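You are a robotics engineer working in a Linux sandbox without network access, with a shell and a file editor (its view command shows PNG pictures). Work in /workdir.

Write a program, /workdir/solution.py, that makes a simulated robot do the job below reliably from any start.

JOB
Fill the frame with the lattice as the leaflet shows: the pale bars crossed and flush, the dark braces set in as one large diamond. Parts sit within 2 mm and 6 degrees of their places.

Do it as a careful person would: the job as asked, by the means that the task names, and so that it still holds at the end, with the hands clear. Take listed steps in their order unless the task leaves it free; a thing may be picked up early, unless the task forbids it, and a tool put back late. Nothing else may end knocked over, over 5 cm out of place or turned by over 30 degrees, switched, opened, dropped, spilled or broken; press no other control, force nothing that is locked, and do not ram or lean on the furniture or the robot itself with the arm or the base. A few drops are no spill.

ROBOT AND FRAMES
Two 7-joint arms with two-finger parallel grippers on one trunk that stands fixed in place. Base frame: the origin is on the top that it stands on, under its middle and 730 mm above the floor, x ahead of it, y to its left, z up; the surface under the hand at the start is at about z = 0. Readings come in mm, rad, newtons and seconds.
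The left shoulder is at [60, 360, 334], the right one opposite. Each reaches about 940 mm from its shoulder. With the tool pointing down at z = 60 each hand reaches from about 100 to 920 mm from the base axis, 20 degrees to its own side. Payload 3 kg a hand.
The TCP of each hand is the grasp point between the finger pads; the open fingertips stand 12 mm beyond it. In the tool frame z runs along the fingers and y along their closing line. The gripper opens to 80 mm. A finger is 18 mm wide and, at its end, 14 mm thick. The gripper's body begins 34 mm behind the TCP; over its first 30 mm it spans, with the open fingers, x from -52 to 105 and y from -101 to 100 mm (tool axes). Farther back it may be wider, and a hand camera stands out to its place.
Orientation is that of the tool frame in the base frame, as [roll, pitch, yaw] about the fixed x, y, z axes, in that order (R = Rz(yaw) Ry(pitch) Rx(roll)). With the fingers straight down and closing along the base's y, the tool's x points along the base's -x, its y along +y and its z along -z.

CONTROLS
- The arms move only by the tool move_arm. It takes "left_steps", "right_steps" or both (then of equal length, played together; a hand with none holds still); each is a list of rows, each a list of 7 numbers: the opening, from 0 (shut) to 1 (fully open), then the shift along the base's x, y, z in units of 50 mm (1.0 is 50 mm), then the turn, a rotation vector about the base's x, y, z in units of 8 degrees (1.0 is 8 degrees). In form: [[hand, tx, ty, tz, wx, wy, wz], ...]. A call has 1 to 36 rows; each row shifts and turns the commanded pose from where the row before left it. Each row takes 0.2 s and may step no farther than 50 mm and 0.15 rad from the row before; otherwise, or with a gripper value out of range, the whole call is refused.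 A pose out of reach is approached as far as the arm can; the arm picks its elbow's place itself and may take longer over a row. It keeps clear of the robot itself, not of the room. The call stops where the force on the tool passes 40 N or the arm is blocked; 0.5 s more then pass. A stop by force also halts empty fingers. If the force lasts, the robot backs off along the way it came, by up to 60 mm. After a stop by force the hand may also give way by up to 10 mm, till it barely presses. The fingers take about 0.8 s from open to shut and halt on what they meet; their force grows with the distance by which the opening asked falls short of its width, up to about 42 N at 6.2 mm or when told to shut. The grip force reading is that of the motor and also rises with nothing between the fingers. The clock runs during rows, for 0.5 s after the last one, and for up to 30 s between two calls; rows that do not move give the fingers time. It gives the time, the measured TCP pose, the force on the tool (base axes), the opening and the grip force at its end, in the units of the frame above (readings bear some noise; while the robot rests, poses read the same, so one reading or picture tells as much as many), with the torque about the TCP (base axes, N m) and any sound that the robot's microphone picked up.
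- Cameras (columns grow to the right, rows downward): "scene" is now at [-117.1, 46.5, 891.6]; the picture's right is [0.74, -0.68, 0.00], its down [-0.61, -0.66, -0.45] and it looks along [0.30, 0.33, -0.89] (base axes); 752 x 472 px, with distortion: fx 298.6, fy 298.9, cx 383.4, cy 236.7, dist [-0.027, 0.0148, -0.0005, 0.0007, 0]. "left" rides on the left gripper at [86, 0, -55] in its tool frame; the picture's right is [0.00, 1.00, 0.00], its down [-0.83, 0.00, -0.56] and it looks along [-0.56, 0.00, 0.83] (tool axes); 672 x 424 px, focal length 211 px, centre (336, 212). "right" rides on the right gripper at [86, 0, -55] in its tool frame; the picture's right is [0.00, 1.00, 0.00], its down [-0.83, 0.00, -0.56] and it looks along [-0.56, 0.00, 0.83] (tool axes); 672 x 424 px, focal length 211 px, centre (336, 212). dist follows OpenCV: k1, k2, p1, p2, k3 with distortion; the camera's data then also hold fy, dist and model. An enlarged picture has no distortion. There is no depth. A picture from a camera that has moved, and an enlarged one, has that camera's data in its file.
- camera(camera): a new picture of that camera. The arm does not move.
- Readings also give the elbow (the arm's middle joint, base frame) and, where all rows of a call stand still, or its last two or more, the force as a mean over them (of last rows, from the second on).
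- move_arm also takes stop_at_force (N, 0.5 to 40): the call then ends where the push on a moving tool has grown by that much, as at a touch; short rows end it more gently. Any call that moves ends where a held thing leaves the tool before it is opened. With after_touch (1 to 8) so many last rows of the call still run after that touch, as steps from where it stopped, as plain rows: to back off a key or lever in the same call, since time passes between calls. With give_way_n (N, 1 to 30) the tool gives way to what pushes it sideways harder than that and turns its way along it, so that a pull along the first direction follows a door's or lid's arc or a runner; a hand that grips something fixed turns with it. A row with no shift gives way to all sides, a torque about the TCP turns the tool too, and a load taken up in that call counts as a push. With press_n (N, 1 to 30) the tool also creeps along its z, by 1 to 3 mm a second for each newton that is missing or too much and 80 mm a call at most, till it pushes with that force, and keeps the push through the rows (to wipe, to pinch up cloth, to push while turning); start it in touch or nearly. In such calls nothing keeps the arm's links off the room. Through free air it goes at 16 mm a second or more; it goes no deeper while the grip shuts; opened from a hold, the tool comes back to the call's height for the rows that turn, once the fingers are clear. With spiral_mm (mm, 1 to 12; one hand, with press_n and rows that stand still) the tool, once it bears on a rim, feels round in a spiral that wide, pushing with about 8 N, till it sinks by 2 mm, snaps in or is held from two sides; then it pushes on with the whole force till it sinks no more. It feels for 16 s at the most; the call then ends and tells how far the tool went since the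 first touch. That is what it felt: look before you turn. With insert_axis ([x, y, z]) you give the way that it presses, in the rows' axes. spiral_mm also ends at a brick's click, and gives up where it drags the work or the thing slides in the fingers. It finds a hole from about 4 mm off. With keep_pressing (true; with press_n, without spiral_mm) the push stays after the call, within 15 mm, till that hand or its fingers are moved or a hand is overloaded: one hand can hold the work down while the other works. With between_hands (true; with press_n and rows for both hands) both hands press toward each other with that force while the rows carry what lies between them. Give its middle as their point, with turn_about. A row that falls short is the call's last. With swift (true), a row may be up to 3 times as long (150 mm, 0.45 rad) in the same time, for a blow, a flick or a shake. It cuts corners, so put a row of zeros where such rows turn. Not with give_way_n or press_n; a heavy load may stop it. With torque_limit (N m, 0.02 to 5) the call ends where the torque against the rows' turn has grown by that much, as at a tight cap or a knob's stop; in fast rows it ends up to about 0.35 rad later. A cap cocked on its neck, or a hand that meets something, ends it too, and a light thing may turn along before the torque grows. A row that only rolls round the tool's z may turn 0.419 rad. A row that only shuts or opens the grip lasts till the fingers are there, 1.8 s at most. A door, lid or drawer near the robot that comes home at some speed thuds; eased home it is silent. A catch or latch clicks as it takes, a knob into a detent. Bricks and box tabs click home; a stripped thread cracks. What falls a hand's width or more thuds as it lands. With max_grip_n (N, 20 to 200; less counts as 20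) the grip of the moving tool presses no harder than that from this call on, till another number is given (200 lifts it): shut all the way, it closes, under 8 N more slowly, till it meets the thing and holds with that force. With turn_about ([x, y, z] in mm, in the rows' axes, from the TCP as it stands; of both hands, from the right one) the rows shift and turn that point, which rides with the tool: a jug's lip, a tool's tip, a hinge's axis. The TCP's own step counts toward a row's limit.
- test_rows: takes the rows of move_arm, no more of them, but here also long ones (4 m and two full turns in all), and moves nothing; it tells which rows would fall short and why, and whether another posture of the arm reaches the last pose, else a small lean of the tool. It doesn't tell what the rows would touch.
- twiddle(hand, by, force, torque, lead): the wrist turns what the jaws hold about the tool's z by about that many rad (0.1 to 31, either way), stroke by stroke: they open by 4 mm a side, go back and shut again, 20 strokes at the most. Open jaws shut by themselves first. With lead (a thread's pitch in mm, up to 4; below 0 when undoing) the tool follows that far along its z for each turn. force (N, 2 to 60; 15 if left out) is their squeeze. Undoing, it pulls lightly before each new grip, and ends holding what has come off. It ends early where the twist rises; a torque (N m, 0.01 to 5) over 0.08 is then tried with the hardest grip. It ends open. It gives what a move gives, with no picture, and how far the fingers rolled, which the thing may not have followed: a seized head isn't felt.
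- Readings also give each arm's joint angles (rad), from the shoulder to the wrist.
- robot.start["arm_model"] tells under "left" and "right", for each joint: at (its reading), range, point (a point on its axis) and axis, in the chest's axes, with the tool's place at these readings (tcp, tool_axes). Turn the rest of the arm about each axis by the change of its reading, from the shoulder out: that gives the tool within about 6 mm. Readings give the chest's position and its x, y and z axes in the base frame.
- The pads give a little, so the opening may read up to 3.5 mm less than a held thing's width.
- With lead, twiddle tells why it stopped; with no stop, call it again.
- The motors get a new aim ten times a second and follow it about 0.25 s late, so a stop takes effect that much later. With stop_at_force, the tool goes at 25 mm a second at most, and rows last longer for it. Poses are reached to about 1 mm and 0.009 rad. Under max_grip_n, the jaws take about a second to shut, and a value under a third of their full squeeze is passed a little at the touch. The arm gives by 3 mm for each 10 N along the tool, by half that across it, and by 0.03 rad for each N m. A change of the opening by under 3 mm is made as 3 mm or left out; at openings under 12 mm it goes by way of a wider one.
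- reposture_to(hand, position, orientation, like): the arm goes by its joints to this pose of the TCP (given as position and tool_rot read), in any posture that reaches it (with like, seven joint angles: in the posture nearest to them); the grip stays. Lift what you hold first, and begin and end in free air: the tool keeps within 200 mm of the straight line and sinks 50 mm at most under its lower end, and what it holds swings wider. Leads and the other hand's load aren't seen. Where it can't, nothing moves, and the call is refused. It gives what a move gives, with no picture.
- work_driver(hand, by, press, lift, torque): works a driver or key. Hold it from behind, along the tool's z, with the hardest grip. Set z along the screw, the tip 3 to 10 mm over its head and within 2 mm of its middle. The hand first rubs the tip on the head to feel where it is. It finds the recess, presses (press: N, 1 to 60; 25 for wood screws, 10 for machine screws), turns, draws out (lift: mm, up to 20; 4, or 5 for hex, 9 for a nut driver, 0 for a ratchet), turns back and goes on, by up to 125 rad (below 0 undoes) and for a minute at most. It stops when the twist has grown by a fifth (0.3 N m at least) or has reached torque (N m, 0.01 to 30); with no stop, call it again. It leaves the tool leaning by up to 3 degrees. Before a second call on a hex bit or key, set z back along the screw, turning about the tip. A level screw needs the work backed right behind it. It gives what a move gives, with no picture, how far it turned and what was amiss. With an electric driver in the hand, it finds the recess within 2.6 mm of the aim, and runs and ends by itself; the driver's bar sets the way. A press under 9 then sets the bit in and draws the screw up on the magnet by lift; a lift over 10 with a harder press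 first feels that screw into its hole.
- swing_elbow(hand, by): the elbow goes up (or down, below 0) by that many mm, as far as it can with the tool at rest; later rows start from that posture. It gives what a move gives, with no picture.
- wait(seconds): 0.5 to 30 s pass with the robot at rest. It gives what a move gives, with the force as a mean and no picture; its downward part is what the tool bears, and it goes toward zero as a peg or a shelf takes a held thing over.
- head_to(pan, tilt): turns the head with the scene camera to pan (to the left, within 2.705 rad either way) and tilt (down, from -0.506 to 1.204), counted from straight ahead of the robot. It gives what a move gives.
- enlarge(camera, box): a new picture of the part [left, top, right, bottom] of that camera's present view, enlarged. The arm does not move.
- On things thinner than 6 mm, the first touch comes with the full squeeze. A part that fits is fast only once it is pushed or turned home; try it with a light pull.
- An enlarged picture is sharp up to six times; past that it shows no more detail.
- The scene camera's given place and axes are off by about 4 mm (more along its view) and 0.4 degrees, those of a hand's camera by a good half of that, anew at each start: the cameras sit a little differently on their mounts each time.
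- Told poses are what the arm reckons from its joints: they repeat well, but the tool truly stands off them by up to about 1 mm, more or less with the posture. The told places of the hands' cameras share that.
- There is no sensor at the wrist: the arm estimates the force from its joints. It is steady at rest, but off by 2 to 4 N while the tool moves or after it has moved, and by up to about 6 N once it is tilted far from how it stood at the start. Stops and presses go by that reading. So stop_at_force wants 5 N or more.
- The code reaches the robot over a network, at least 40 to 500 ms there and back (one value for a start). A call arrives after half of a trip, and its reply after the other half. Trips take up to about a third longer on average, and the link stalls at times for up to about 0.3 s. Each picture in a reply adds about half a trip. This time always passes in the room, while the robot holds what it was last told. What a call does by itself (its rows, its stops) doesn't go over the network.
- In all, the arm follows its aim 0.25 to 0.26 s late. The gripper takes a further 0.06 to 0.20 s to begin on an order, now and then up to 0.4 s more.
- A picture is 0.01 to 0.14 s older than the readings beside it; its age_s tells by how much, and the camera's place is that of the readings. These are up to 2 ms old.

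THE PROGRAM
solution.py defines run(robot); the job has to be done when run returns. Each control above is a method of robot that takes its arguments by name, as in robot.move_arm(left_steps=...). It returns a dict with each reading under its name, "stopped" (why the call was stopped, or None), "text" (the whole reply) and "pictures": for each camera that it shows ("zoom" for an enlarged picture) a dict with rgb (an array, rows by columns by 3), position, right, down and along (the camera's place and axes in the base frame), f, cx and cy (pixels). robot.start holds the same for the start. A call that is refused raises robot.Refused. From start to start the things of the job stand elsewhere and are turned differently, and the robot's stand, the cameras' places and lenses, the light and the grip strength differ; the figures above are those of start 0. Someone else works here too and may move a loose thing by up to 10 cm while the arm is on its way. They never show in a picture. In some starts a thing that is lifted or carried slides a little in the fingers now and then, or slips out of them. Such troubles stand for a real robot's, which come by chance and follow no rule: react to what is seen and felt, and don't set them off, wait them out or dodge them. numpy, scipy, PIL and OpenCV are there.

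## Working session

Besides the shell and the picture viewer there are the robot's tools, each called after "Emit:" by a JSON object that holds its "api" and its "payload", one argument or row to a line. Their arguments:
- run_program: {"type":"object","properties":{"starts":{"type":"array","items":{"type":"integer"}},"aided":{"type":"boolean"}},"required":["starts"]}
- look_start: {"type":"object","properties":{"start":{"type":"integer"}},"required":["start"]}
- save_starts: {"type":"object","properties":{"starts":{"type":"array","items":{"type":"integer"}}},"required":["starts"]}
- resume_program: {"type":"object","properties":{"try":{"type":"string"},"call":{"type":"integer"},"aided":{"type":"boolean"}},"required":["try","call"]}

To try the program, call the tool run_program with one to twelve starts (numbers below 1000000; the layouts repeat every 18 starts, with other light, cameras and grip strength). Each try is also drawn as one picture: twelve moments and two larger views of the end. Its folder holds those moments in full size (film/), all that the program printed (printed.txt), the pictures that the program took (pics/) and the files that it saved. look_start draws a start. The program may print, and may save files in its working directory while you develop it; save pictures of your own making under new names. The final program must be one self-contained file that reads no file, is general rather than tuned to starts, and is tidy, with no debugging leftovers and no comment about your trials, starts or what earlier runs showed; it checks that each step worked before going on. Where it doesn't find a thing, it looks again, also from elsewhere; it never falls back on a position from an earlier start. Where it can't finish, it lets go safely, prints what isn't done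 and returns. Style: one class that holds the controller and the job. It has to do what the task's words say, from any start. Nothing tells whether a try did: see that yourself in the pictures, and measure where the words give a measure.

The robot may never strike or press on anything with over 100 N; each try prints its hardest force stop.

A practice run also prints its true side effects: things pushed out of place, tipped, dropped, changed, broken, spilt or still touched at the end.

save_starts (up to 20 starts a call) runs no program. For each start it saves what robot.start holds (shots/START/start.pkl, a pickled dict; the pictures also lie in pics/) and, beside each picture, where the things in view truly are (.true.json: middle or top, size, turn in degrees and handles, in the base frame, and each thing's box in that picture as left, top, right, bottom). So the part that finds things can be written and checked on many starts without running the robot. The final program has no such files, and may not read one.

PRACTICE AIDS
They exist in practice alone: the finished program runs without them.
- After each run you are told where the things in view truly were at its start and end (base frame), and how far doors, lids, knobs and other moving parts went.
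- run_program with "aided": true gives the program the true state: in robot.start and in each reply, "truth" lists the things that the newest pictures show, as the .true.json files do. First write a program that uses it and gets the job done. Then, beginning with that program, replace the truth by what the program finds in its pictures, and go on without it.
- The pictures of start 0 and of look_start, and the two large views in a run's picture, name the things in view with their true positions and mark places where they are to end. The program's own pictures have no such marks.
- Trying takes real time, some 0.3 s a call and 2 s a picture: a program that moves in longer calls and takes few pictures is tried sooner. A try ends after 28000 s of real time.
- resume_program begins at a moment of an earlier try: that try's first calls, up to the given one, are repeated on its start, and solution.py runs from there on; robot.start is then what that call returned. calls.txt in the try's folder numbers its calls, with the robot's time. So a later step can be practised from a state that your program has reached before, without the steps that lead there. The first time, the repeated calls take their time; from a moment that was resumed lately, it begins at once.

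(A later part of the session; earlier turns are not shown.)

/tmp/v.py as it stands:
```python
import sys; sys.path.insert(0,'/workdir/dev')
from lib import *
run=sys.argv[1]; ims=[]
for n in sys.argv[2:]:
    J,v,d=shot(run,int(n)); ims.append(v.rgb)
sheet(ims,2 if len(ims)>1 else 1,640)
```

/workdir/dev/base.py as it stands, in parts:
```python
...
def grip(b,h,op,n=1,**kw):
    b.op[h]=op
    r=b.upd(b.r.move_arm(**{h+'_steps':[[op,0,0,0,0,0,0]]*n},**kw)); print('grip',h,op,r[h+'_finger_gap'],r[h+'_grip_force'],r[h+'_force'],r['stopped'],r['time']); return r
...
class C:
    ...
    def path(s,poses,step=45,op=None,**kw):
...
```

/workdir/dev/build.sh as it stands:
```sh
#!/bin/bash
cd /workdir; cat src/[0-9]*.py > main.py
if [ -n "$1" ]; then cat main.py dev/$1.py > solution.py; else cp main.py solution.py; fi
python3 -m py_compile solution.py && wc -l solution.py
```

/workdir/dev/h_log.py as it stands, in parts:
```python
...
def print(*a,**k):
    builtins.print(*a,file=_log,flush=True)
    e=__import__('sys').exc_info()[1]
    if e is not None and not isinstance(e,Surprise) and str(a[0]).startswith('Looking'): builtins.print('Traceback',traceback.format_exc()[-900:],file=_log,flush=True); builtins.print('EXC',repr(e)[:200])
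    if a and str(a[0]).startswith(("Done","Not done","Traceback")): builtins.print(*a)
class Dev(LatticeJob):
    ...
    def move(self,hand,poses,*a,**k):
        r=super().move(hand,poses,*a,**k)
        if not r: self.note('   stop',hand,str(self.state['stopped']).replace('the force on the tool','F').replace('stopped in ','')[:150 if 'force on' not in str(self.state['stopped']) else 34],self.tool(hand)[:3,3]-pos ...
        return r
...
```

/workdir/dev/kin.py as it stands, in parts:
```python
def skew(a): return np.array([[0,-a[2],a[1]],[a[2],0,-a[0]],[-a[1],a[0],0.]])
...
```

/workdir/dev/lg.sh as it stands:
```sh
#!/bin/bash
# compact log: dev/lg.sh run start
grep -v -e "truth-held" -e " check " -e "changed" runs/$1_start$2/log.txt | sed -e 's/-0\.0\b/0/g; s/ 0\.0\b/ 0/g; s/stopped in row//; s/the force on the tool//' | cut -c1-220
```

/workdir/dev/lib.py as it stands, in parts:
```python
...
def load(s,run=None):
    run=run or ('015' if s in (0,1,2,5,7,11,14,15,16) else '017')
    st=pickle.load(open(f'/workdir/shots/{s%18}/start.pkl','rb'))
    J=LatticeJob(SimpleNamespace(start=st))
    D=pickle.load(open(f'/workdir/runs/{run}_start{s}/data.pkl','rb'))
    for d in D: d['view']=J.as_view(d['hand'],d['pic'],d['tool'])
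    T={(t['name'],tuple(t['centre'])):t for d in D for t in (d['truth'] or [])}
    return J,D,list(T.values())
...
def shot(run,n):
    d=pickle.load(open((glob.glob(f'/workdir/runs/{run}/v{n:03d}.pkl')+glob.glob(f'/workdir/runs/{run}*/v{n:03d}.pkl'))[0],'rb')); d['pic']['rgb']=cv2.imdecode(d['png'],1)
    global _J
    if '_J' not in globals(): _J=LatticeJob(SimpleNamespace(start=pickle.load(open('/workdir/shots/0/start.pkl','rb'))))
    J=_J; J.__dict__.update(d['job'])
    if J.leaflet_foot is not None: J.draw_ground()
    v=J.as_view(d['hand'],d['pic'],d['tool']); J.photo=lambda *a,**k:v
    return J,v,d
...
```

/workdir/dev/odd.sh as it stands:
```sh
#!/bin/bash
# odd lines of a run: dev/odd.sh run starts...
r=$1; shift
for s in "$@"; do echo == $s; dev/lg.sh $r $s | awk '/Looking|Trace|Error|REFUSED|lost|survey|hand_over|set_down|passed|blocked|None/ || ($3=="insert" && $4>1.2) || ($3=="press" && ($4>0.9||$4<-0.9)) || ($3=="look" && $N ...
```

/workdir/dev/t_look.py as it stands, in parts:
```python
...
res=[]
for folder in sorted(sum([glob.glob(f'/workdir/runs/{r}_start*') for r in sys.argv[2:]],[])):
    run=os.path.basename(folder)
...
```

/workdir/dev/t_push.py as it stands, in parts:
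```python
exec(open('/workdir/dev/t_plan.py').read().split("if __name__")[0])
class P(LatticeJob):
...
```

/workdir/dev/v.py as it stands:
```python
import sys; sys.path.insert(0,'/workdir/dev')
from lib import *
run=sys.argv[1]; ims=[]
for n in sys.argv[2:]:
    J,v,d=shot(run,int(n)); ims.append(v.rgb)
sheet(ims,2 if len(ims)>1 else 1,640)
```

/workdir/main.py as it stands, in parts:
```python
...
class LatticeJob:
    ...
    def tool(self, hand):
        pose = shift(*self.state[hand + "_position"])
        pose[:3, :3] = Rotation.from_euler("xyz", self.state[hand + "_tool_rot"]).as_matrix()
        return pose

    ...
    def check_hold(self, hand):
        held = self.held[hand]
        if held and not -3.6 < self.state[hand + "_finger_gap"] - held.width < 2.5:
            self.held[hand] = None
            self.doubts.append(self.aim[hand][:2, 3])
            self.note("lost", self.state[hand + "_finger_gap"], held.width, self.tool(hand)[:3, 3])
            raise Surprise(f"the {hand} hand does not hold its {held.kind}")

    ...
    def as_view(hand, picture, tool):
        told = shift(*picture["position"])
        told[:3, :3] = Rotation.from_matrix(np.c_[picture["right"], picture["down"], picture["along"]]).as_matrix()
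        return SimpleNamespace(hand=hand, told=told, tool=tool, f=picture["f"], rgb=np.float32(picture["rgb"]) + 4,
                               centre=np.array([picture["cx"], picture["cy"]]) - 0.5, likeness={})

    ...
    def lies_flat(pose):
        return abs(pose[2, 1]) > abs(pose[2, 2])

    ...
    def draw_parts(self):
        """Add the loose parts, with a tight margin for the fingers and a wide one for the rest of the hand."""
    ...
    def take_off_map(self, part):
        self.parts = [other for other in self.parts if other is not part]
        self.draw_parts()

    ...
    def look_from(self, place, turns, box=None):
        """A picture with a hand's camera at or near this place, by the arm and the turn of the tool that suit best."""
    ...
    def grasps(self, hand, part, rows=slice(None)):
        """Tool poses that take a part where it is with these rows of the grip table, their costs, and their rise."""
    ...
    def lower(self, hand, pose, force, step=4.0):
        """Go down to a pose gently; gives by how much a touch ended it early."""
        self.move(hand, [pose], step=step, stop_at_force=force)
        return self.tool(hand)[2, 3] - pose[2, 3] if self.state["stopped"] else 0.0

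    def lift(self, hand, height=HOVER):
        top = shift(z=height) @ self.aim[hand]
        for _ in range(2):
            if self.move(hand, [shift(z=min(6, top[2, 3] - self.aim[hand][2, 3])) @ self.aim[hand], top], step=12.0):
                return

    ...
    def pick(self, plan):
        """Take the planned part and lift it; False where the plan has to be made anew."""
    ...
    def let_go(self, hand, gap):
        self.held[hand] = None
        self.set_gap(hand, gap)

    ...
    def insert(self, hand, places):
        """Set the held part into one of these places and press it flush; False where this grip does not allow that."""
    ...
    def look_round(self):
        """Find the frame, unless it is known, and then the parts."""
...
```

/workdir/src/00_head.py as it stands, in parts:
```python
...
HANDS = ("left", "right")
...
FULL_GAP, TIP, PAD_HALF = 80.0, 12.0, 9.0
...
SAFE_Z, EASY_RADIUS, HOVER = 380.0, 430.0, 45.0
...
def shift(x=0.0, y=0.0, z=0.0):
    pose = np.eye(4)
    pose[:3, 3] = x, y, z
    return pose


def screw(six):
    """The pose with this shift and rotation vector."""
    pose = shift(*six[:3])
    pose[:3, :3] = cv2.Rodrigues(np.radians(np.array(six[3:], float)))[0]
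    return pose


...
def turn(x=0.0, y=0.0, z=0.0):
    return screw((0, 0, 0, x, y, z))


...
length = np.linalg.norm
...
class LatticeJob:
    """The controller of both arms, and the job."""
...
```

View /workdir/runs/025_start101/film.png

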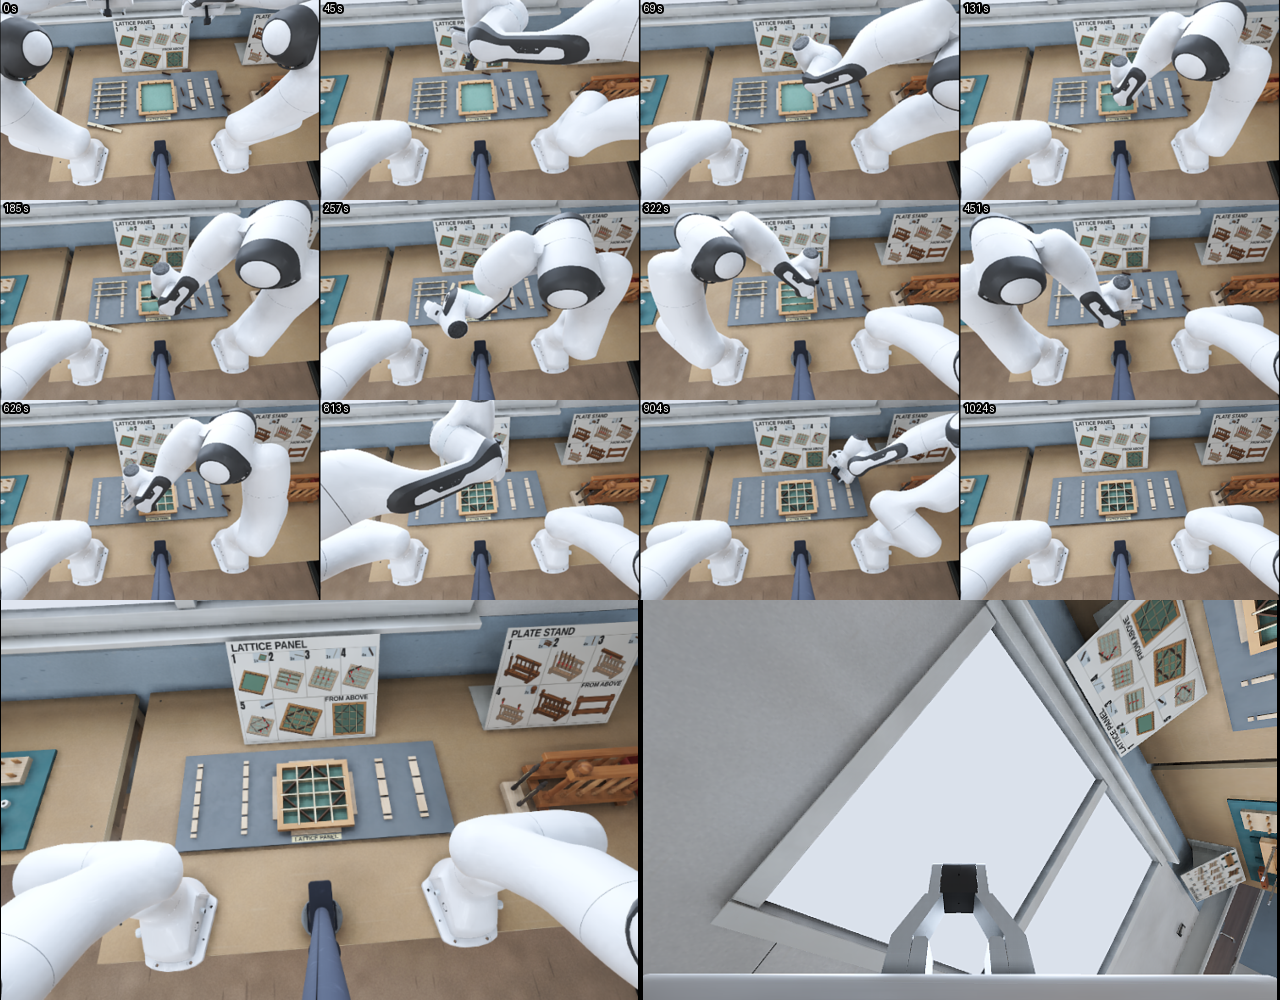

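```bash
cd /workdir; cp main.py dev/main_025.py; W=170 N=60 dev/odd.sh 025 100 101 102 103 104 105 106 107 108 109 110 111 | grep -v -e set_down -e hand_over -e "#17 survey"
```

```text
== 100
 420 #28    stop left row 14 (left hand): F passed its l [0.0 0.5 6.8] (-0.50 -0.10 1.40)
 454 #29 level 2.34 (0.10 1.30 2.00)
 477 #30    stop left row 15 (left hand): F passed its l [0.2 -0.5 6.8] (-0.10 0.60 2.00)
 650 #38 measure [0.4 -0.5 0.3 0 0 -0.4] [0.5 -0.4 0 0 0 -0.1] 0.73 0.72
== 101
 787 #42 measure [-0.3 1.1 -0.2 0 0 0.7] [1.2 0.4 -0.1 0 0 0.1] 0.65 0.65
== 102
 215 #21    stop left row 17 (left hand): F passed its l [0.2 -0.5 6.8] (0.20 -1.20 0.80)
== 103
 425 #27 measure [-0.4 -0.1 0.1 0.1 0.2 -0.1] [-0.8 0 0.1 0 0 0] 0.79 0.70
 493 #29 measure [-0.3 -0.7 0.3 0.2 0.2 -0.2] [-0.5 -0.1 0.1 0 0 -0.1] 0.75 0.45
 561 #31 measure [-0.3 -0.5 0.3 0.1 0.1 0] [-0.8 -0.1 0.1 0 0 -0.1] 0.79 0.71
 932 #45 plan None
 994 #55 survey (0 1) [293.8 350.1 0 0 0 -0.1]
1016 #56 lost 4.60 57.00 [447.3 431.4 68.4]
Looking again: the left hand does not hold its brace.
1058 #66 survey (0 1) [293.8 350.1 0 0 0 -0.1]
1058 #66 plan None
1121 #76 survey (0 1) [293.8 350.1 0 0 0 -0.1]
1121 #76 plan None
1182 #86 survey (0 1) [293.8 350.1 0 0 0 -0.1]
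1205 #87 lost 1.50 57.00 [407.3 484.9 66.6]
Looking again: the left hand does not hold its brace.
1248 #97 survey (0 1) [293.8 350.1 0 0 0 -0.1]
== 104
 651 #37 REFUSED left [249.0 -385.3 77.0 168.8 -62.6 0]
== 105
 166 #18 level 6.12 (1.30 0.10 -1.20)
 585 #30    stop left row 14 (left hand): F passed its l [-0.8 -0.3 6.5] (-0.80 0.20 0.50)
1025 #45 lost 0.00 5.00 [357.0 -14.1 77.8]
Looking again: the right hand does not hold its brace.
1066 #55 survey (0 2) [343.3 100.6 0 0 0 0]
== 106
 525 #31 measure [2.7 0.3 -0.1 -0.1 0.1 -0.3] [0.8 -0.2 0 0 0 -0.2] 0.82 0.66
== 107
 407 #28 measure [-0.6 1.3 0.5 -0.1 0.4 0.1] [-0.2 0.1 0 0 0 0] 0.81 0.68
== 108
 290 #25 measure [0.3 -1.4 0 0 0.2 0] [-0.4 -0.4 0 0 0 -0.3] 0.87 0.74
 589 #36    stop right None [0.4 1.2 9.2] (-1.30 -5.00 14.10)
Looking again: the top of the frame is not where it should be.
 591 #36    stop right None [0.1 -1.9 -9.0] (1.10 0.10 -0.40)
 635 #44 survey (0 5) [342.6 400.2 0 0 0 -0.1]
 692 #46    stop right None [88.1 371.2 -271.3] (0.40 -0.20 0.70)
 838 #53 lost 0.00 57.00 [530.8 138.1 21.7]
Looking again: the left hand does not hold its brace.
 877 #63 survey (0 1) [342.6 400.2 0 0 0 -0.1]
 899 #64 lost 0.00 57.00 [509.9 151.3 62.7]
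Looking again: the left hand does not hold its brace.
 934 #74 survey (0 1) [342.6 400.2 0 0 0 -0.1]
== 109
 293 #23 REFUSED left [117.9 23.9 63.5 -117.6 -117.6 -18.6]
 293 #23 REFUSED left [92.9 -1.1 63.5 -117.6 -117.6 -18.6]
 344 #25 insert 2.92 [-1.0 0.1 -2.8 0.1 -0.1 -0.2] (-1.40 2.00 9.10)
 351 #25    stop right None [4.1 -7.4 0.6] (2.10 1.10 0.70)
 424 #28 measure [0.2 0.1 0.5 0 0.2 -0.5] [-1.3 -0.1 0.1 0 0 -0.1] 0.79 0.58
 491 #30 measure [-0.2 0.4 0.4 0 0.1 -0.5] [-0.8 -0.1 0.1 0 0 -0.1] 0.77 0.65
 559 #32 measure [0.1 0.7 0.1 -0.1 0.2 -0.2] [-0.7 -0.1 0 0 0 -0.1] 0.77 0.62
 716 #37    stop right None [0.4 1.9 9.5] (-1.20 -2.20 17.10)
Looking again: the top of the frame is not where it should be.
 718 #37    stop right None [-0.6 -1.9 -9.2] (2.80 2.30 1.70)
 765 #45 survey (0 6) [293.8 350.2 0 0 0 -0.2]
== 110
 271 #22 plan None
 368 #32 survey (4 8) [342.7 0.4 0 0 0 -0.2]
 402 #33 lost 0.00 16.00 [156.4 245.9 150.8]
Looking again: the right hand does not hold its bar.
 473 #43 survey (4 8) [342.7 0.4 0 0 0 -0.2]
 507 #44 lost 0.00 16.00 [155.5 237.4 161.2]
Looking again: the right hand does not hold its bar.
 569 #54 survey (4 8) [342.7 0.4 0 0 0 -0.2]
 626 #56    stop right None [9.9 4.0 -6.0] (3.20 2.40 -0.50)
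== 111
 211 #21 insert 2.08 [0.3 -0.3 -2.1 -0.1 -0.2 -0.3] (-1.40 -1.80 9.40)
 415 #27 level 7.09 (-1.60 0.50 0.30)
Looking again: the top of the frame is not where it should be.
 466 #35 survey (2 8) [343.2 -0.3 0 0 0 -0.2]
```

```bash
cd /workdir && dev/lg.sh 025 110 | awk '$1>=265 && $1<=660' | cut -c1-150; echo; dev/lg.sh 025 103 | awk '$1>=930' | cut -c1-150; echo;  dev/lg.sh 025 108 | awk '$1>=800' | cut -c1-150
```

```text
 271 #22 press 0.60 -0.90 right 2.43 [296.7 71.2] [273.7 98.6]
 271 #22 plan None
 287 #22 drag -0.78 [2.0 1.6 -0.9] (3.10 1.70 7.10)
 368 #32 survey (4 8) [342.7 0.4 0 0 0 -0.2]
 368 #32 plan (right bar [151.8 333.5 2.4 -67.9 -71.4 71.4] 915 50.31)
 393 #33 look bar [1.6 0 -0.3 0 0.1 0] 0.93
 402 #33 lost 0.00 16.00 [156.4 245.9 150.8]
 473 #43 survey (4 8) [342.7 0.4 0 0 0 -0.2]
 473 #43 plan (right bar [156.3 325.7 2.6 -69.6 -68.8 68.8] 915 50.29)
 497 #44 look bar [0.6 0 -0.1 0 0.2 0] 0.91
 507 #44 lost 0.00 16.00 [155.5 237.4 161.2]
 569 #54 survey (4 8) [342.7 0.4 0 0 0 -0.2]
 569 #54 plan (right bar [177.4 310.6 2.6 73.6 62.1 62.1] 940 49.29)
 593 #55 look bar [1.5 0 -0.1 0 -0.1 0] 0.92
 593 #55 plan (right bar [177.6 312.1 2.6 73.7 62.0 62.0] 915 53.27)
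 596 #56 look bar [0.5 0 0.1 0 0 0] 0.94
 626 #56    stop right None [9.9 4.0 -6.0] (3.20 2.40 -0.50)
 626 #56 hand_over right left
 644 #56 set_down left [368.2 150.3 19.0]
 644 #56 plan (left bar [368.2 150.3 19.0 0 0 0] 125 1.33)
 650 #57 look bar [-0.8 0.1 0 0 0 -0.3] 0.92

 932 #45 press 0.00 -0.20 right 3.86 [316.9 280.7] [316.8 252.1]
 932 #45 plan None
 952 #45 drag 0.41 [1.2 -0.2 0.2] (1.90 -3.70 7.90)
 994 #55 survey (0 1) [293.8 350.1 0 0 0 -0.1]
 994 #55 plan (left brace [473.0 377.5 2.5 72.3 64.3 64.3] 195 69.18)
1007 #56 look brace [0 0 0.2 0 -0.3 0] 0.81
1014 #56 hand_over left left
1016 #56 lost 4.60 57.00 [447.3 431.4 68.4]
Looking again: the left hand does not hold its brace.
1058 #66 survey (0 1) [293.8 350.1 0 0 0 -0.1]
1058 #66 plan None
1078 #66 drag 0.11 [1.5 -0.6 0.2] (1.80 1.00 5.80)
1121 #76 survey (0 1) [293.8 350.1 0 0 0 -0.1]
1121 #76 plan None
1140 #76 drag 0.32 [2.0 -1.1 0] (2.00 -1.80 6.10)
1182 #86 survey (0 1) [293.8 350.1 0 0 0 -0.1]
1182 #86 plan (left brace [472.1 451.6 2.5 71.0 66.5 66.5] 195 69.15)
1196 #87 look brace [0.1 0 0.4 0 -0.2 0] 0.79
1202 #87 hand_over left left
1205 #87 lost 1.50 57.00 [407.3 484.9 66.6]
Looking again: the left hand does not hold its brace.
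1248 #97 survey (0 1) [293.8 350.1 0 0 0 -0.1]
1248 #97 plan (left brace [396.3 485.1 13.5 86.2 30.4 30.4] 682 47.14)
1260 #98 look brace [0.5 0 0.1 0 0 0] 0.96
1289 #98 hand_over left right
1311 #98 set_down right [393.5 0 19.0]
1311 #98 plan (right brace [393.5 0 19.0 0 0 180.0] 0 2.23)
1318 #99 look brace [-0.7 0.6 0 0 0 0] 0.94
1332 #99 level 0.10 (-1.60 0.50 -0.60)
1333 #100 measure [0.9 0.4 0.5 0.2 0 0] [0.3 0.1 0 0 0 0] 0.88 0.97
1337 #100 insert 1.06 [-0.2 0.7 -1.1 0 0.1 0.1] (-4.70 0.10 3.10)
1356 #100 press 0.10 -0.30 right 5.33 [224.4 327.0] [224.3 252.1]
Done.

Looking again: the top of the frame is not where it should be.
 802 #52 insert -0.68 [-0.1 -0.2 0.7 -0.3 -0.2 0] (0.10 0.40 0.10)
 820 #52 press 0.20 -0.60 right 4.53 [319.4 330.9] [319.3 302.3]
 820 #52 plan (left brace [526.1 138.4 8.9 66.9 106.1 89.5] 419 70.05)
 833 #53 look brace [0.1 0 -0.7 0 0.1 0] 0.89
 838 #53 lost 0.00 57.00 [530.8 138.1 21.7]
Looking again: the left hand does not hold its brace.
 877 #63 survey (0 1) [342.6 400.2 0 0 0 -0.1]
 877 #63 plan (left brace [527.5 153.8 2.5 59.4 82.8 82.8] 221 68.90)
 891 #64 look brace [0.3 0 0 0 -0.4 0] 0.89
 897 #64 hand_over left left
 899 #64 lost 0.00 57.00 [509.9 151.3 62.7]
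Looking again: the left hand does not hold its brace.
 934 #74 survey (0 1) [342.6 400.2 0 0 0 -0.1]
 934 #74 plan (left brace [534.4 152.2 2.5 64.3 76.6 76.6] 761 49.52)
 942 #75 look brace [0.1 0 -0.2 0 0 0] 0.98
 973 #75 hand_over left right
 997 #75 set_down right [341.9 -24.8 8.0]
 997 #75 plan (right brace [341.9 -24.8 8.0 -173.9 -46.6 0] 0 2.69)
 999 #76 look brace [0.4 -0.8 0 0 0 0] 0.97
1012 #76 level -0.71 (0.00 -0.20 1.40)
1013 #77 measure [0.0 -0.5 0.3 0.1 0.1 0] [0.5 0.4 0 0 0 -0.1] 0.84 0.99
1018 #77 insert -0.43 [-0.7 -0.1 0.4 -0.2 -0.2 0] (0.40 -0.90 0.40)
1035 #77 press 0.10 -0.70 right 5.52 [273.2 377.2] [244.6 377.2]
Done.
```

```bash
cd /workdir && cat > dev/t_grips.py <<'EOF'
import sys,os; sys.path.insert(0,'/workdir/dev')
from lib import *
import collections
J=LatticeJob(SimpleNamespace(start=pickle.load(open('/workdir/shots/0/start.pkl','rb'))))
R=collections.defaultdict(list)
for folder in sorted(sum([glob.glob(f'/workdir/runs/{r}_start*') for r in sys.argv[1:]],[])):
    L=open(folder+'/log.txt').read().split('\n')
    for i,l in enumerate(L):
        m=re.search(r'plan \((\w+) (\w+) \[(.*?)\] (\d+) ',l)
        if not m: continue
        pose=screw([float(x) for x in m[3].split()]); flat=J.lies_flat(pose); t=J.grips[m[2],flat]; row=int(m[4]); g=t.grip[row]
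        out=None
        for k in L[i+1:]:
            if ' plan ' in k or 'survey' in k: break
            if ' lost ' in k: out='LOST'; break
            if ' insert ' in k or 'set_down' in k or re.search('hand_over (left right|right left)',k): out='ok'; break
        if out is None: continue
        end=t.width[row]>50; pitch=round(math.degrees(math.acos(-g[2,2]))); spot=abs(round((g@[0,0,12,1])[0]))
        key=(m[2],'flat' if flat else 'up','END' if end else 's%d'%(spot//30*30 if m[2]=='bar' else 0),'p%d'%pitch if end else '', 'skew' if t.skew[row] else '')
        R[key].append(out+('' if out=='ok' and not end else '@'+os.path.basename(folder).replace('_start',':')+('r%d'%row)))
for k in sorted(R): print(k,len(R[k]),[o for o in R[k] if o!='ok'])
EOF
python3 dev/t_grips.py 022 023 024 025
```

```text
('bar', 'flat', 's0', '', '') 14 []
('bar', 'flat', 's30', '', '') 1 []
('bar', 'flat', 's60', '', '') 9 ['LOST@025:110r915', 'LOST@025:110r915']
('bar', 'up', 's0', '', '') 239 ['LOST@022:1r755', 'LOST@023:1r1025', 'LOST@023:9r305', 'LOST@023:9r305', 'LOST@024:1r665', 'LOST@024:7r305', 'LOST@024:9r125', 'LOST@024:9r305', 'LOST@024:9r665']
('bar', 'up', 's30', '', '') 16 ['LOST@022:1r925']
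('bar', 'up', 's60', '', '') 13 []
('bar', 'up', 's60', '', 'skew') 2 []
('brace', 'flat', 'END', 'p0', '') 4 ['ok@022:5r81', 'ok@023:0r81', 'ok@024:10r25', 'ok@025:100r25']
('brace', 'flat', 'END', 'p10', '') 14 ['ok@023:16r137', 'LOST@023:16r194', 'ok@023:16r277', 'ok@024:1r193', 'ok@024:10r139', 'ok@024:13r193', 'ok@024:8r193', 'ok@025:100r139', 'LOST@025:103r195', 'LOST@025:103r195', 'ok@025:106r137', 'ok@025:106r194', 'LOST@025:108r221', 'ok@025:109r193']
('brace', 'flat', 'END', 'p18', '') 4 ['LOST@022:0r447', 'ok@024:11r417', 'ok@025:101r417', 'LOST@025:108r419']
('brace', 'flat', 'END', 'p25', '') 2 ['ok@024:14r641', 'ok@025:104r641']
('brace', 'flat', 's0', '', '') 36 []
('brace', 'up', 'END', 'p0', '') 19 ['ok@022:2r81', 'ok@022:4r81', 'ok@022:5r81', 'ok@022:5r81', 'ok@022:9r81', 'ok@022:9r81', 'ok@023:16r81', 'ok@023:3r81', 'ok@023:9r81', 'ok@024:1r81', 'ok@024:11r81', 'ok@024:7r81', 'ok@024:8r25', 'LOST@024:9r81', 'ok@025:101r81', 'ok@025:106r81', 'ok@025:109r81', 'ok@025:110r81', 'ok@025:111r81']
('brace', 'up', 'END', 'p10', '') 1 ['ok@022:5r137']
('brace', 'up', 'END', 'p18', '') 1 ['ok@024:10r473']
('brace', 'up', 'END', 'p25', '') 1 ['ok@022:5r753']
('brace', 'up', 's0', '', '') 297 ['LOST@022:9r224', 'LOST@025:105r56']
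```

```bash
cd /workdir && grep -h -A3 -E "plan \((left|right) bar \[[0-9.]+ [0-9.-]+ 2\.[0-9]" runs/02[2345]_start*/log.txt | grep -v -e truth -e "^--" | cut -c1-120 | head -50; python3 dev/v.py 025_start110 33 36 44 47
```

```text
 519 #48 plan (right bar [165.9 327.6 2.7 -68.3 -70.8 70.8] 985 50.34)
 542 #49 look bar [1.3 -0.0 0.1 0.0 0.1 -0.0] 0.83
 550 #49    stop right None [33.9 191.1 -163.7] (0.10 -0.90 -0.80)
 575 #49 hand_over right left
 210 #29 plan (left bar [158.7 548.6 2.7 -69.5 -68.9 68.9] 1115 47.31)
 226 #30 look bar [-1.4 -0.0 0.2 -0.0 0.1 0.0] 0.92
 255 #30    stop left stopped in row 7 (left hand): the arm was blocked (arm near  [13.8 -8.6 -17.6] (1.60 -0.10 1.40)
 255 #30 hand_over left right
 297 #23 plan (right bar [141.8 -24.5 2.5 -69.3 69.3 -69.3] 1170 46.30)
 307 #23 REFUSED right [141.8 -19.4 60.4 113.4 -113.4 25.1]
 307 #23 plan (left bar [141.8 -24.5 2.5 -69.3 69.3 -69.3] 1080 46.33)
 319 #24 look bar [-2.0 -0.0 0.5 -0.0 -0.3 0.0] 0.92
 344 #24 hand_over left right
 357 #24    stop right row 4 (right hand): F changed by a [0.5 -0.4 3.6] (0.10 -1.40 1.70)
 406 #51 plan (left bar [166.9 534.4 2.5 -68.7 -70.2 70.2] 1115 47.55)
 431 #52 look bar [-1.3 -0.0 0.3 -0.0 -0.0 0.0] 0.91
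 460 #52 hand_over left right
 472 #52    stop right row 4 (right hand): F changed by a [0.2 -0.5 3.6] (1.20 -0.90 -0.80)
 270 #31 plan (left bar [167.3 538.4 2.4 -70.6 -67.2 67.2] 1160 48.41)
 298 #32 look bar [-1.2 -0.0 0.5 -0.0 0.0 0.0] 0.91
 327 #32 hand_over left right
 339 #32    stop right row 4 (right hand): F changed by a [-0.5 -0.2 3.3] (1.60 0.70 -0.20)
 268 #22 plan (right bar [168.1 -26.9 2.5 -69.3 69.3 -69.3] 1170 46.30)
 281 #23 look bar [0.5 0.0 -3.6 0.0 -0.9 0.0] 0.93
 305 #23 hand_over right left
 318 #23    stop left row 4 (left hand): F changed by as [0.4 0.1 3.8] (0.30 0.70 0.70)
 368 #32 plan (right bar [151.8 333.5 2.4 -67.9 -71.4 71.4] 915 50.31)
 393 #33 look bar [1.6 -0.0 -0.3 0.0 0.1 0.0] 0.93
 402 #33 lost 0.00 16.00 [156.4 245.9 150.8]
Looking again: the right hand does not hold its bar.
 473 #43 plan (right bar [156.3 325.7 2.6 -69.6 -68.8 68.8] 915 50.29)
 497 #44 look bar [0.6 -0.0 -0.1 0.0 0.2 0.0] 0.91
 507 #44 lost 0.00 16.00 [155.5 237.4 161.2]
Looking again: the right hand does not hold its bar.
 569 #54 plan (right bar [177.4 310.6 2.6 73.6 62.1 62.1] 940 49.29)
 593 #55 look bar [1.5 0.0 -0.1 0.0 -0.1 -0.0] 0.92
 593 #55 plan (right bar [177.6 312.1 2.6 73.7 62.0 62.0] 915 53.27)
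 596 #56 look bar [0.5 -0.0 0.1 -0.0 -0.0 -0.0] 0.94
 626 #56    stop right None [9.9 4.0 -6.0] (3.20 2.40 -0.50)
 626 #56 hand_over right left
```

View /tmp/a.png

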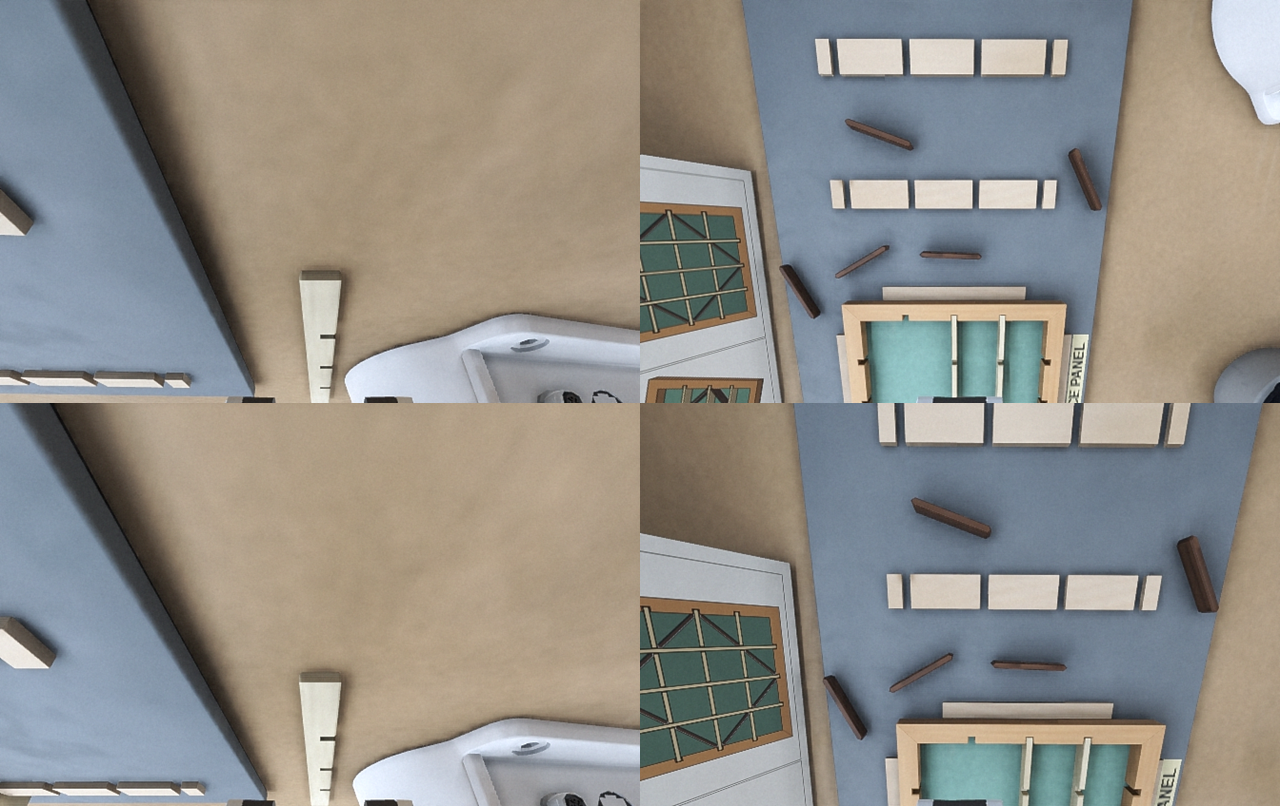

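```bash
cd /workdir && cat dev/h_log.py > dev/h_end.py && cat >> dev/h_end.py <<'EOF'

class Exp(Dev):
    force=200
    def set_gap(self,hand,gap):
        self.gap[hand]=gap
        self.state.update(self.robot.move_arm(**{hand+"_steps":[[gap/FULL_GAP]+[0.0]*6]*2},max_grip_n=self.force))
    def photo(self,hand,box=None):
        r=self.robot.camera(camera=hand) if box is None else self.robot.enlarge(camera=hand,box=box)
        self.truth=r.get('truth') or []
        return self.as_view(hand,list(r['pictures'].values())[0],self.tool(hand))
    def note(self,*v): pass
    def go(self):
        self.look_round()
        rng=np.random.default_rng(int(abs(self.frame[0,3]*1e4)))
        part=min((p for p in self.parts if p.kind=='brace' and self.lies_flat(p.pose)),key=lambda p:p.pose[1,3])
        home=np.array([290.,-345.]); hand='left'
        combos=[(pi,a,f) for pi in (0,2,4,6) for a in range(3) for f in (20,200) if pi or a==0]
        for k in rng.permutation(len(combos)):
            pi,a,self.force=combos[k]; t=self.grips['brace',True]
            best=min(((self.grasps(h,part,[r])[1][0]+(h=='left')*5,h,r,q,fl) for h in HANDS for q in {pi,max(pi-1,0)} for fl in (0,1) for r in [((q*2+fl)*2)*28+25+([0,1,2] if (q%2==0)!=(fl==1) else [0,2,1])[a]]),key=lambda o:o[0])
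            if best[0]==np.inf: print('skip',combos[k]); continue
            hand=best[1]; tag='pitch %d aside %s force %d'%((0,0,10,0,18,0,25)[pi],('0','bad','good')[a],self.force)
            try:
                if not self.pick(SimpleNamespace(hand=hand,part=part,row=best[2])): print('nopick',tag); continue
                held=self.held[hand]; A=self.aim[hand]
                self.move(hand,[shift(0,-90,0)@A,shift(60,-40,0)@A,A]); self.state.update(self.robot.wait(seconds=4)); self.check_hold(hand)
                print('RES',tag,'ok',self.state[hand+'_finger_gap'],self.state[hand+'_grip_force'])
                c=(A@held.seat)[:2,3]; B=shift(*(home-c))@A
                self.move(hand,[B,shift(z=12-HOVER)@B]); self.lower(hand,shift(z=-4-HOVER)@B,6); self.let_go(hand,69); self.lift(hand)
            except Surprise as e:
                print('RES',tag,'LOST',e,self.state[hand+'_finger_gap']); self.set_gap(hand,80); self.lift(hand)
            self.look_from((*(home+[0,0]),200),[turn(z=y)@turn(y=19) for y in (0,-90,90)])
            T=min((x for x in self.truth if x['name']=='pointed brace'),key=lambda x:length(np.array(x['centre'][:2])-home))
            if abs(abs(T['tilt'])-90)>10 or T['centre'][2]>4: print('not flat',T['centre'],T['tilt']); return
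            self.take_off_map(part); part=SimpleNamespace(kind='brace',tries=0,pose=shift(*T['centre'][:2],2.5)@turn(z=T['yaw'])@turn(x=90)); self.parts.append(part); self.draw_parts()
def run(robot):
    try: Exp(robot).go()
    except Exception: print(traceback.format_exc())
EOF
dev/build.sh h_end
```

```text
1609 solution.py
```

Emit:
{"api": "run_program", "payload": {
  "starts": [10,28,46,64,82],
  "aided": true
}}

```text
start 10: the program ran to its end; ended at 366 s after 183 calls; force stops 0; side effects: none; picture: runs/026_start10/film.png
truly, at the start (base frame, mm): notched bar middle [214.0, 357.0, 19.0], turned 81.0 degrees; notched bar middle [292.0, 370.0, 19.0], turned -90.0 degrees; notched bar middle [334.0, 370.0, 19.0], turned -90.0 degrees; notched bar middle [376.0, 370.0, 19.0], turned -90.0 degrees; notched bar middle [418.0, 370.0, 19.0], turned -90.0 degrees; notched bar middle [460.0, 370.0, 19.0], turned -90.0 degrees; pointed brace middle [278.0, -309.0, 3.0], turned -21.0 degrees; pointed brace middle [323.0, -105.0, 19.0], turned -90.0 degrees; pointed brace middle [476.0, 60.0, 19.0], turned 114.0 degrees; pointed brace middle [436.0, -35.0, 19.0], turned -158.0 degrees; pointed brace middle [346.0, -161.0, 19.0], turned -93.0 degrees; pointed brace middle [179.0, -36.0, 3.0], turned -82.0 degrees; pointed brace middle [203.0, -263.0, 19.0], turned 89.0 degrees; pointed brace middle [488.0, -131.0, 19.0], turned 93.0 degrees; lattice panel leaflet middle [630.0, 96.0, 133.0], turned -89.0 degrees; lattice frame middle [343.0, 100.0, 20.0], turned -90.0 degrees
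truly, at the end (base frame, mm): notched bar middle [214.0, 357.0, 19.0], turned 81.0 degrees; notched bar middle [292.0, 370.0, 19.0], turned -90.0 degrees; notched bar middle [334.0, 370.0, 19.0], turned -90.0 degrees; notched bar middle [376.0, 370.0, 19.0], turned -90.0 degrees; notched bar middle [418.0, 370.0, 19.0], turned -90.0 degrees; notched bar middle [460.0, 370.0, 19.0], turned -90.0 degrees; pointed brace middle [320.0, -415.0, 3.0], turned -27.0 degrees; pointed brace middle [323.0, -105.0, 19.0], turned -90.0 degrees; pointed brace middle [476.0, 60.0, 19.0], turned 114.0 degrees; pointed brace middle [436.0, -35.0, 19.0], turned -158.0 degrees; pointed brace middle [346.0, -161.0, 19.0], turned -93.0 degrees; pointed brace middle [179.0, -36.0, 3.0], turned -82.0 degrees; pointed brace middle [203.0, -263.0, 19.0], turned 89.0 degrees; pointed brace middle [488.0, -131.0, 19.0], turned 93.0 degrees; split spindle middle [316.0, -485.0, 82.0], turned 10.0 degrees; split spindle middle [264.0, -485.0, 82.0], turned -90.0 degrees

start 28: the program ran to its end; ended at 512 s after 260 calls; force stops 0; side effects: none; picture: runs/026_start28/film.png
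truly, at the start (base frame, mm): notched bar middle [214.0, 357.0, 19.0], turned 81.0 degrees; notched bar middle [292.0, 370.0, 19.0], turned -90.0 degrees; notched bar middle [334.0, 370.0, 19.0], turned -90.0 degrees; notched bar middle [376.0, 370.0, 19.0], turned -90.0 degrees; notched bar middle [418.0, 370.0, 19.0], turned -90.0 degrees; notched bar middle [460.0, 370.0, 19.0], turned -90.0 degrees; pointed brace middle [278.0, -309.0, 3.0], turned -21.0 degrees; pointed brace middle [323.0, -105.0, 19.0], turned -90.0 degrees; pointed brace middle [476.0, 60.0, 19.0], turned 114.0 degrees; pointed brace middle [436.0, -35.0, 19.0], turned -158.0 degrees; pointed brace middle [346.0, -161.0, 19.0], turned -93.0 degrees; pointed brace middle [179.0, -36.0, 3.0], turned -82.0 degrees; pointed brace middle [203.0, -263.0, 19.0], turned 89.0 degrees; pointed brace middle [488.0, -131.0, 19.0], turned 93.0 degrees; lattice panel leaflet middle [630.0, 95.0, 133.0], turned -89.0 degrees; lattice frame middle [343.0, 100.0, 20.0], turned -90.0 degrees
truly, at the end (base frame, mm): notched bar middle [214.0, 357.0, 19.0], turned 81.0 degrees; notched bar middle [292.0, 370.0, 19.0], turned -90.0 degrees; notched bar middle [334.0, 370.0, 19.0], turned -90.0 degrees; notched bar middle [376.0, 370.0, 19.0], turned -90.0 degrees; notched bar middle [418.0, 370.0, 19.0], turned -90.0 degrees; notched bar middle [460.0, 370.0, 19.0], turned -90.0 degrees; pointed brace middle [290.0, -345.0, 3.0], turned -20.0 degrees; pointed brace middle [323.0, -105.0, 19.0], turned -90.0 degrees; pointed brace middle [476.0, 60.0, 19.0], turned 114.0 degrees; pointed brace middle [436.0, -35.0, 19.0], turned -158.0 degrees; pointed brace middle [346.0, -161.0, 19.0], turned -93.0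 degrees; pointed brace middle [179.0, -36.0, 3.0], turned -82.0 degrees; pointed brace middle [203.0, -263.0, 19.0], turned 89.0 degrees; pointed brace middle [488.0, -131.0, 19.0], turned 93.0 degrees; split spindle middle [316.0, -485.0, 82.0], turned 10.0 degrees; split spindle middle [264.0, -485.0, 82.0], turned -90.0 degrees

start 46: the program ran to its end; ended at 209 s after 117 calls; force stops 0; side effects: none; picture: runs/026_start46/film.png
truly, at the start (base frame, mm): notched bar middle [214.0, 357.0, 19.0], turned 81.0 degrees; notched bar middle [292.0, 370.0, 19.0], turned -90.0 degrees; notched bar middle [334.0, 370.0, 19.0], turned -90.0 degrees; notched bar middle [376.0, 370.0, 19.0], turned -90.0 degrees; notched bar middle [418.0, 370.0, 19.0], turned -90.0 degrees; notched bar middle [460.0, 370.0, 19.0], turned -90.0 degrees; pointed brace middle [278.0, -309.0, 3.0], turned -21.0 degrees; pointed brace middle [323.0, -105.0, 19.0], turned -90.0 degrees; pointed brace middle [476.0, 60.0, 19.0], turned 114.0 degrees; pointed brace middle [436.0, -35.0, 19.0], turned -158.0 degrees; pointed brace middle [346.0, -161.0, 19.0], turned -93.0 degrees; pointed brace middle [179.0, -36.0, 3.0], turned -82.0 degrees; pointed brace middle [203.0, -263.0, 19.0], turned 89.0 degrees; pointed brace middle [488.0, -131.0, 19.0], turned 93.0 degrees; lattice panel leaflet middle [630.0, 95.0, 133.0], turned -89.0 degrees; lattice frame middle [343.0, 100.0, 20.0], turned -90.0 degrees
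truly, at the end (base frame, mm): notched bar middle [214.0, 357.0, 19.0], turned 81.0 degrees; notched bar middle [292.0, 370.0, 19.0], turned -90.0 degrees; notched bar middle [334.0, 370.0, 19.0], turned -90.0 degrees; notched bar middle [376.0, 370.0, 19.0], turned -90.0 degrees; notched bar middle [418.0, 370.0, 19.0], turned -90.0 degrees; notched bar middle [460.0, 370.0, 19.0], turned -90.0 degrees; pointed brace middle [206.0, -361.0, 3.0], turned -20.0 degrees; pointed brace middle [323.0, -105.0, 19.0], turned -90.0 degrees; pointed brace middle [476.0, 60.0, 19.0], turned 114.0 degrees; pointed brace middle [436.0, -35.0, 19.0], turned -158.0 degrees; pointed brace middle [346.0, -161.0, 19.0], turned -93.0 degrees; pointed brace middle [179.0, -36.0, 3.0], turned -82.0 degrees; pointed brace middle [203.0, -263.0, 19.0], turned 89.0 degrees; pointed brace middle [488.0, -131.0, 19.0], turned 93.0 degrees; split spindle middle [316.0, -485.0, 82.0], turned 10.0 degrees; split spindle middle [264.0, -485.0, 82.0], turned -90.0 degrees

start 64: the program ran to its end; ended at 430 s after 230 calls; force stops 0; side effects: none; picture: runs/026_start64/film.png
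truly, at the start (base frame, mm): notched bar middle [214.0, 357.0, 19.0], turned 81.0 degrees; notched bar middle [292.0, 370.0, 19.0], turned -90.0 degrees; notched bar middle [334.0, 370.0, 19.0], turned -90.0 degrees; notched bar middle [376.0, 370.0, 19.0], turned -90.0 degrees; notched bar middle [418.0, 370.0, 19.0], turned -90.0 degrees; notched bar middle [460.0, 370.0, 19.0], turned -90.0 degrees; pointed brace middle [278.0, -309.0, 3.0], turned -21.0 degrees; pointed brace middle [323.0, -105.0, 19.0], turned -90.0 degrees; pointed brace middle [476.0, 60.0, 19.0], turned 114.0 degrees; pointed brace middle [436.0, -35.0, 19.0], turned -158.0 degrees; pointed brace middle [346.0, -161.0, 19.0], turned -93.0 degrees; pointed brace middle [179.0, -36.0, 3.0], turned -82.0 degrees; pointed brace middle [203.0, -263.0, 19.0], turned 89.0 degrees; pointed brace middle [488.0, -131.0, 19.0], turned 93.0 degrees; lattice panel leaflet middle [630.0, 96.0, 133.0], turned -89.0 degrees; split spindle middle [316.0, -485.0, 82.0], turned 10.0 degrees
truly, at the end (base frame, mm): notched bar middle [214.0, 357.0, 19.0], turned 81.0 degrees; notched bar middle [292.0, 370.0, 19.0], turned -90.0 degrees; notched bar middle [334.0, 370.0, 19.0], turned -90.0 degrees; notched bar middle [376.0, 370.0, 19.0], turned -90.0 degrees; notched bar middle [418.0, 370.0, 19.0], turned -90.0 degrees; notched bar middle [460.0, 370.0, 19.0], turned -90.0 degrees; pointed brace middle [223.0, -354.0, 3.0], turned -19.0 degrees; pointed brace middle [323.0, -105.0, 19.0], turned -90.0 degrees; pointed brace middle [476.0, 60.0, 19.0], turned 114.0 degrees; pointed brace middle [436.0, -35.0, 19.0], turned -158.0 degrees; pointed brace middle [346.0, -161.0, 19.0], turned -93.0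 degrees; pointed brace middle [179.0, -36.0, 3.0], turned -82.0 degrees; pointed brace middle [203.0, -263.0, 19.0], turned 89.0 degrees; pointed brace middle [488.0, -131.0, 19.0], turned 93.0 degrees; split spindle middle [316.0, -485.0, 82.0], turned 10.0 degrees; split spindle middle [264.0, -485.0, 82.0], turned -90.0 degrees

start 82: the program ran to its end; ended at 539 s after 249 calls; force stops 0; side effects: none; picture: runs/026_start82/film.png
truly, at the start (base frame, mm): notched bar middle [214.0, 357.0, 19.0], turned 81.0 degrees; notched bar middle [292.0, 370.0, 19.0], turned -90.0 degrees; notched bar middle [334.0, 370.0, 19.0], turned -90.0 degrees; notched bar middle [376.0, 370.0, 19.0], turned -90.0 degrees; notched bar middle [418.0, 370.0, 19.0], turned -90.0 degrees; notched bar middle [460.0, 370.0, 19.0], turned -90.0 degrees; pointed brace middle [278.0, -309.0, 3.0], turned -21.0 degrees; pointed brace middle [323.0, -105.0, 19.0], turned -90.0 degrees; pointed brace middle [476.0, 60.0, 19.0], turned 114.0 degrees; pointed brace middle [436.0, -35.0, 19.0], turned -158.0 degrees; pointed brace middle [346.0, -161.0, 19.0], turned -93.0 degrees; pointed brace middle [179.0, -36.0, 3.0], turned -82.0 degrees; pointed brace middle [203.0, -263.0, 19.0], turned 89.0 degrees; pointed brace middle [488.0, -131.0, 19.0], turned 93.0 degrees; lattice panel leaflet middle [630.0, 95.0, 133.0], turned -89.0 degrees; lattice frame middle [343.0, 100.0, 20.0], turned -90.0 degrees
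truly, at the end (base frame, mm): notched bar middle [214.0, 357.0, 19.0], turned 81.0 degrees; notched bar middle [292.0, 370.0, 19.0], turned -90.0 degrees; notched bar middle [334.0, 370.0, 19.0], turned -90.0 degrees; notched bar middle [376.0, 370.0, 19.0], turned -90.0 degrees; notched bar middle [418.0, 370.0, 19.0], turned -90.0 degrees; notched bar middle [460.0, 370.0, 19.0], turned -90.0 degrees; pointed brace middle [206.0, -326.0, 3.0], turned -21.0 degrees; pointed brace middle [323.0, -105.0, 19.0], turned -90.0 degrees; pointed brace middle [476.0, 60.0, 19.0], turned 114.0 degrees; pointed brace middle [436.0, -35.0, 19.0], turned -158.0 degrees; pointed brace middle [346.0, -161.0, 19.0], turned -93.0 degrees; pointed brace middle [179.0, -36.0, 3.0], turned -82.0 degrees; pointed brace middle [203.0, -263.0, 19.0], turned 89.0 degrees; pointed brace middle [488.0, -131.0, 19.0], turned 93.0 degrees; split spindle middle [316.0, -485.0, 82.0], turned 10.0 degrees; split spindle middle [264.0, -485.0, 82.0], turned -90.0 degrees
```

```bash
cd /workdir && dev/build.sh h_log; grep -h -v RES runs/026_start*/log.txt | cut -c1-150 | head; grep -h RES runs/026_start*/log.txt | awk '{k=$3" "$5" "$7; r[k]=r[k]" "($8=="ok"? $9:"LOST")} END{for(k in r) print k":"r[k]}' | sort -n
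```

```text
1571 solution.py
skip (4, 0, 200)
skip (4, 2, 20)
skip (2, 0, 200)
skip (6, 1, 20)
skip (6, 2, 200)
skip (6, 2, 20)
skip (6, 1, 200)
skip (6, 0, 20)
skip (2, 0, 20)
skip (2, 1, 20)
0 0 200: 55.9
0 0 20: 56.2 56.1
10 0 200: 56.1
10 bad 200: 56.0 56.2 55.3
10 bad 20: 56.0 56.1
10 good 200: 55.9 55.9
10 good 20: LOST
18 0 200: 56.0
18 bad 200: 55.9 56.0 56.1 55.4
18 bad 20: 56.2 56.0 56.2 56.1 56.1
18 good 200: 56.0
18 good 20: 56.2
25 0 200: 56.0 56.1 54.9
25 0 20: 56.2 56.1 LOST
25 bad 200: 56.1 55.4
25 bad 20: 56.0
25 good 200: LOST
25 good 20: LOST
```

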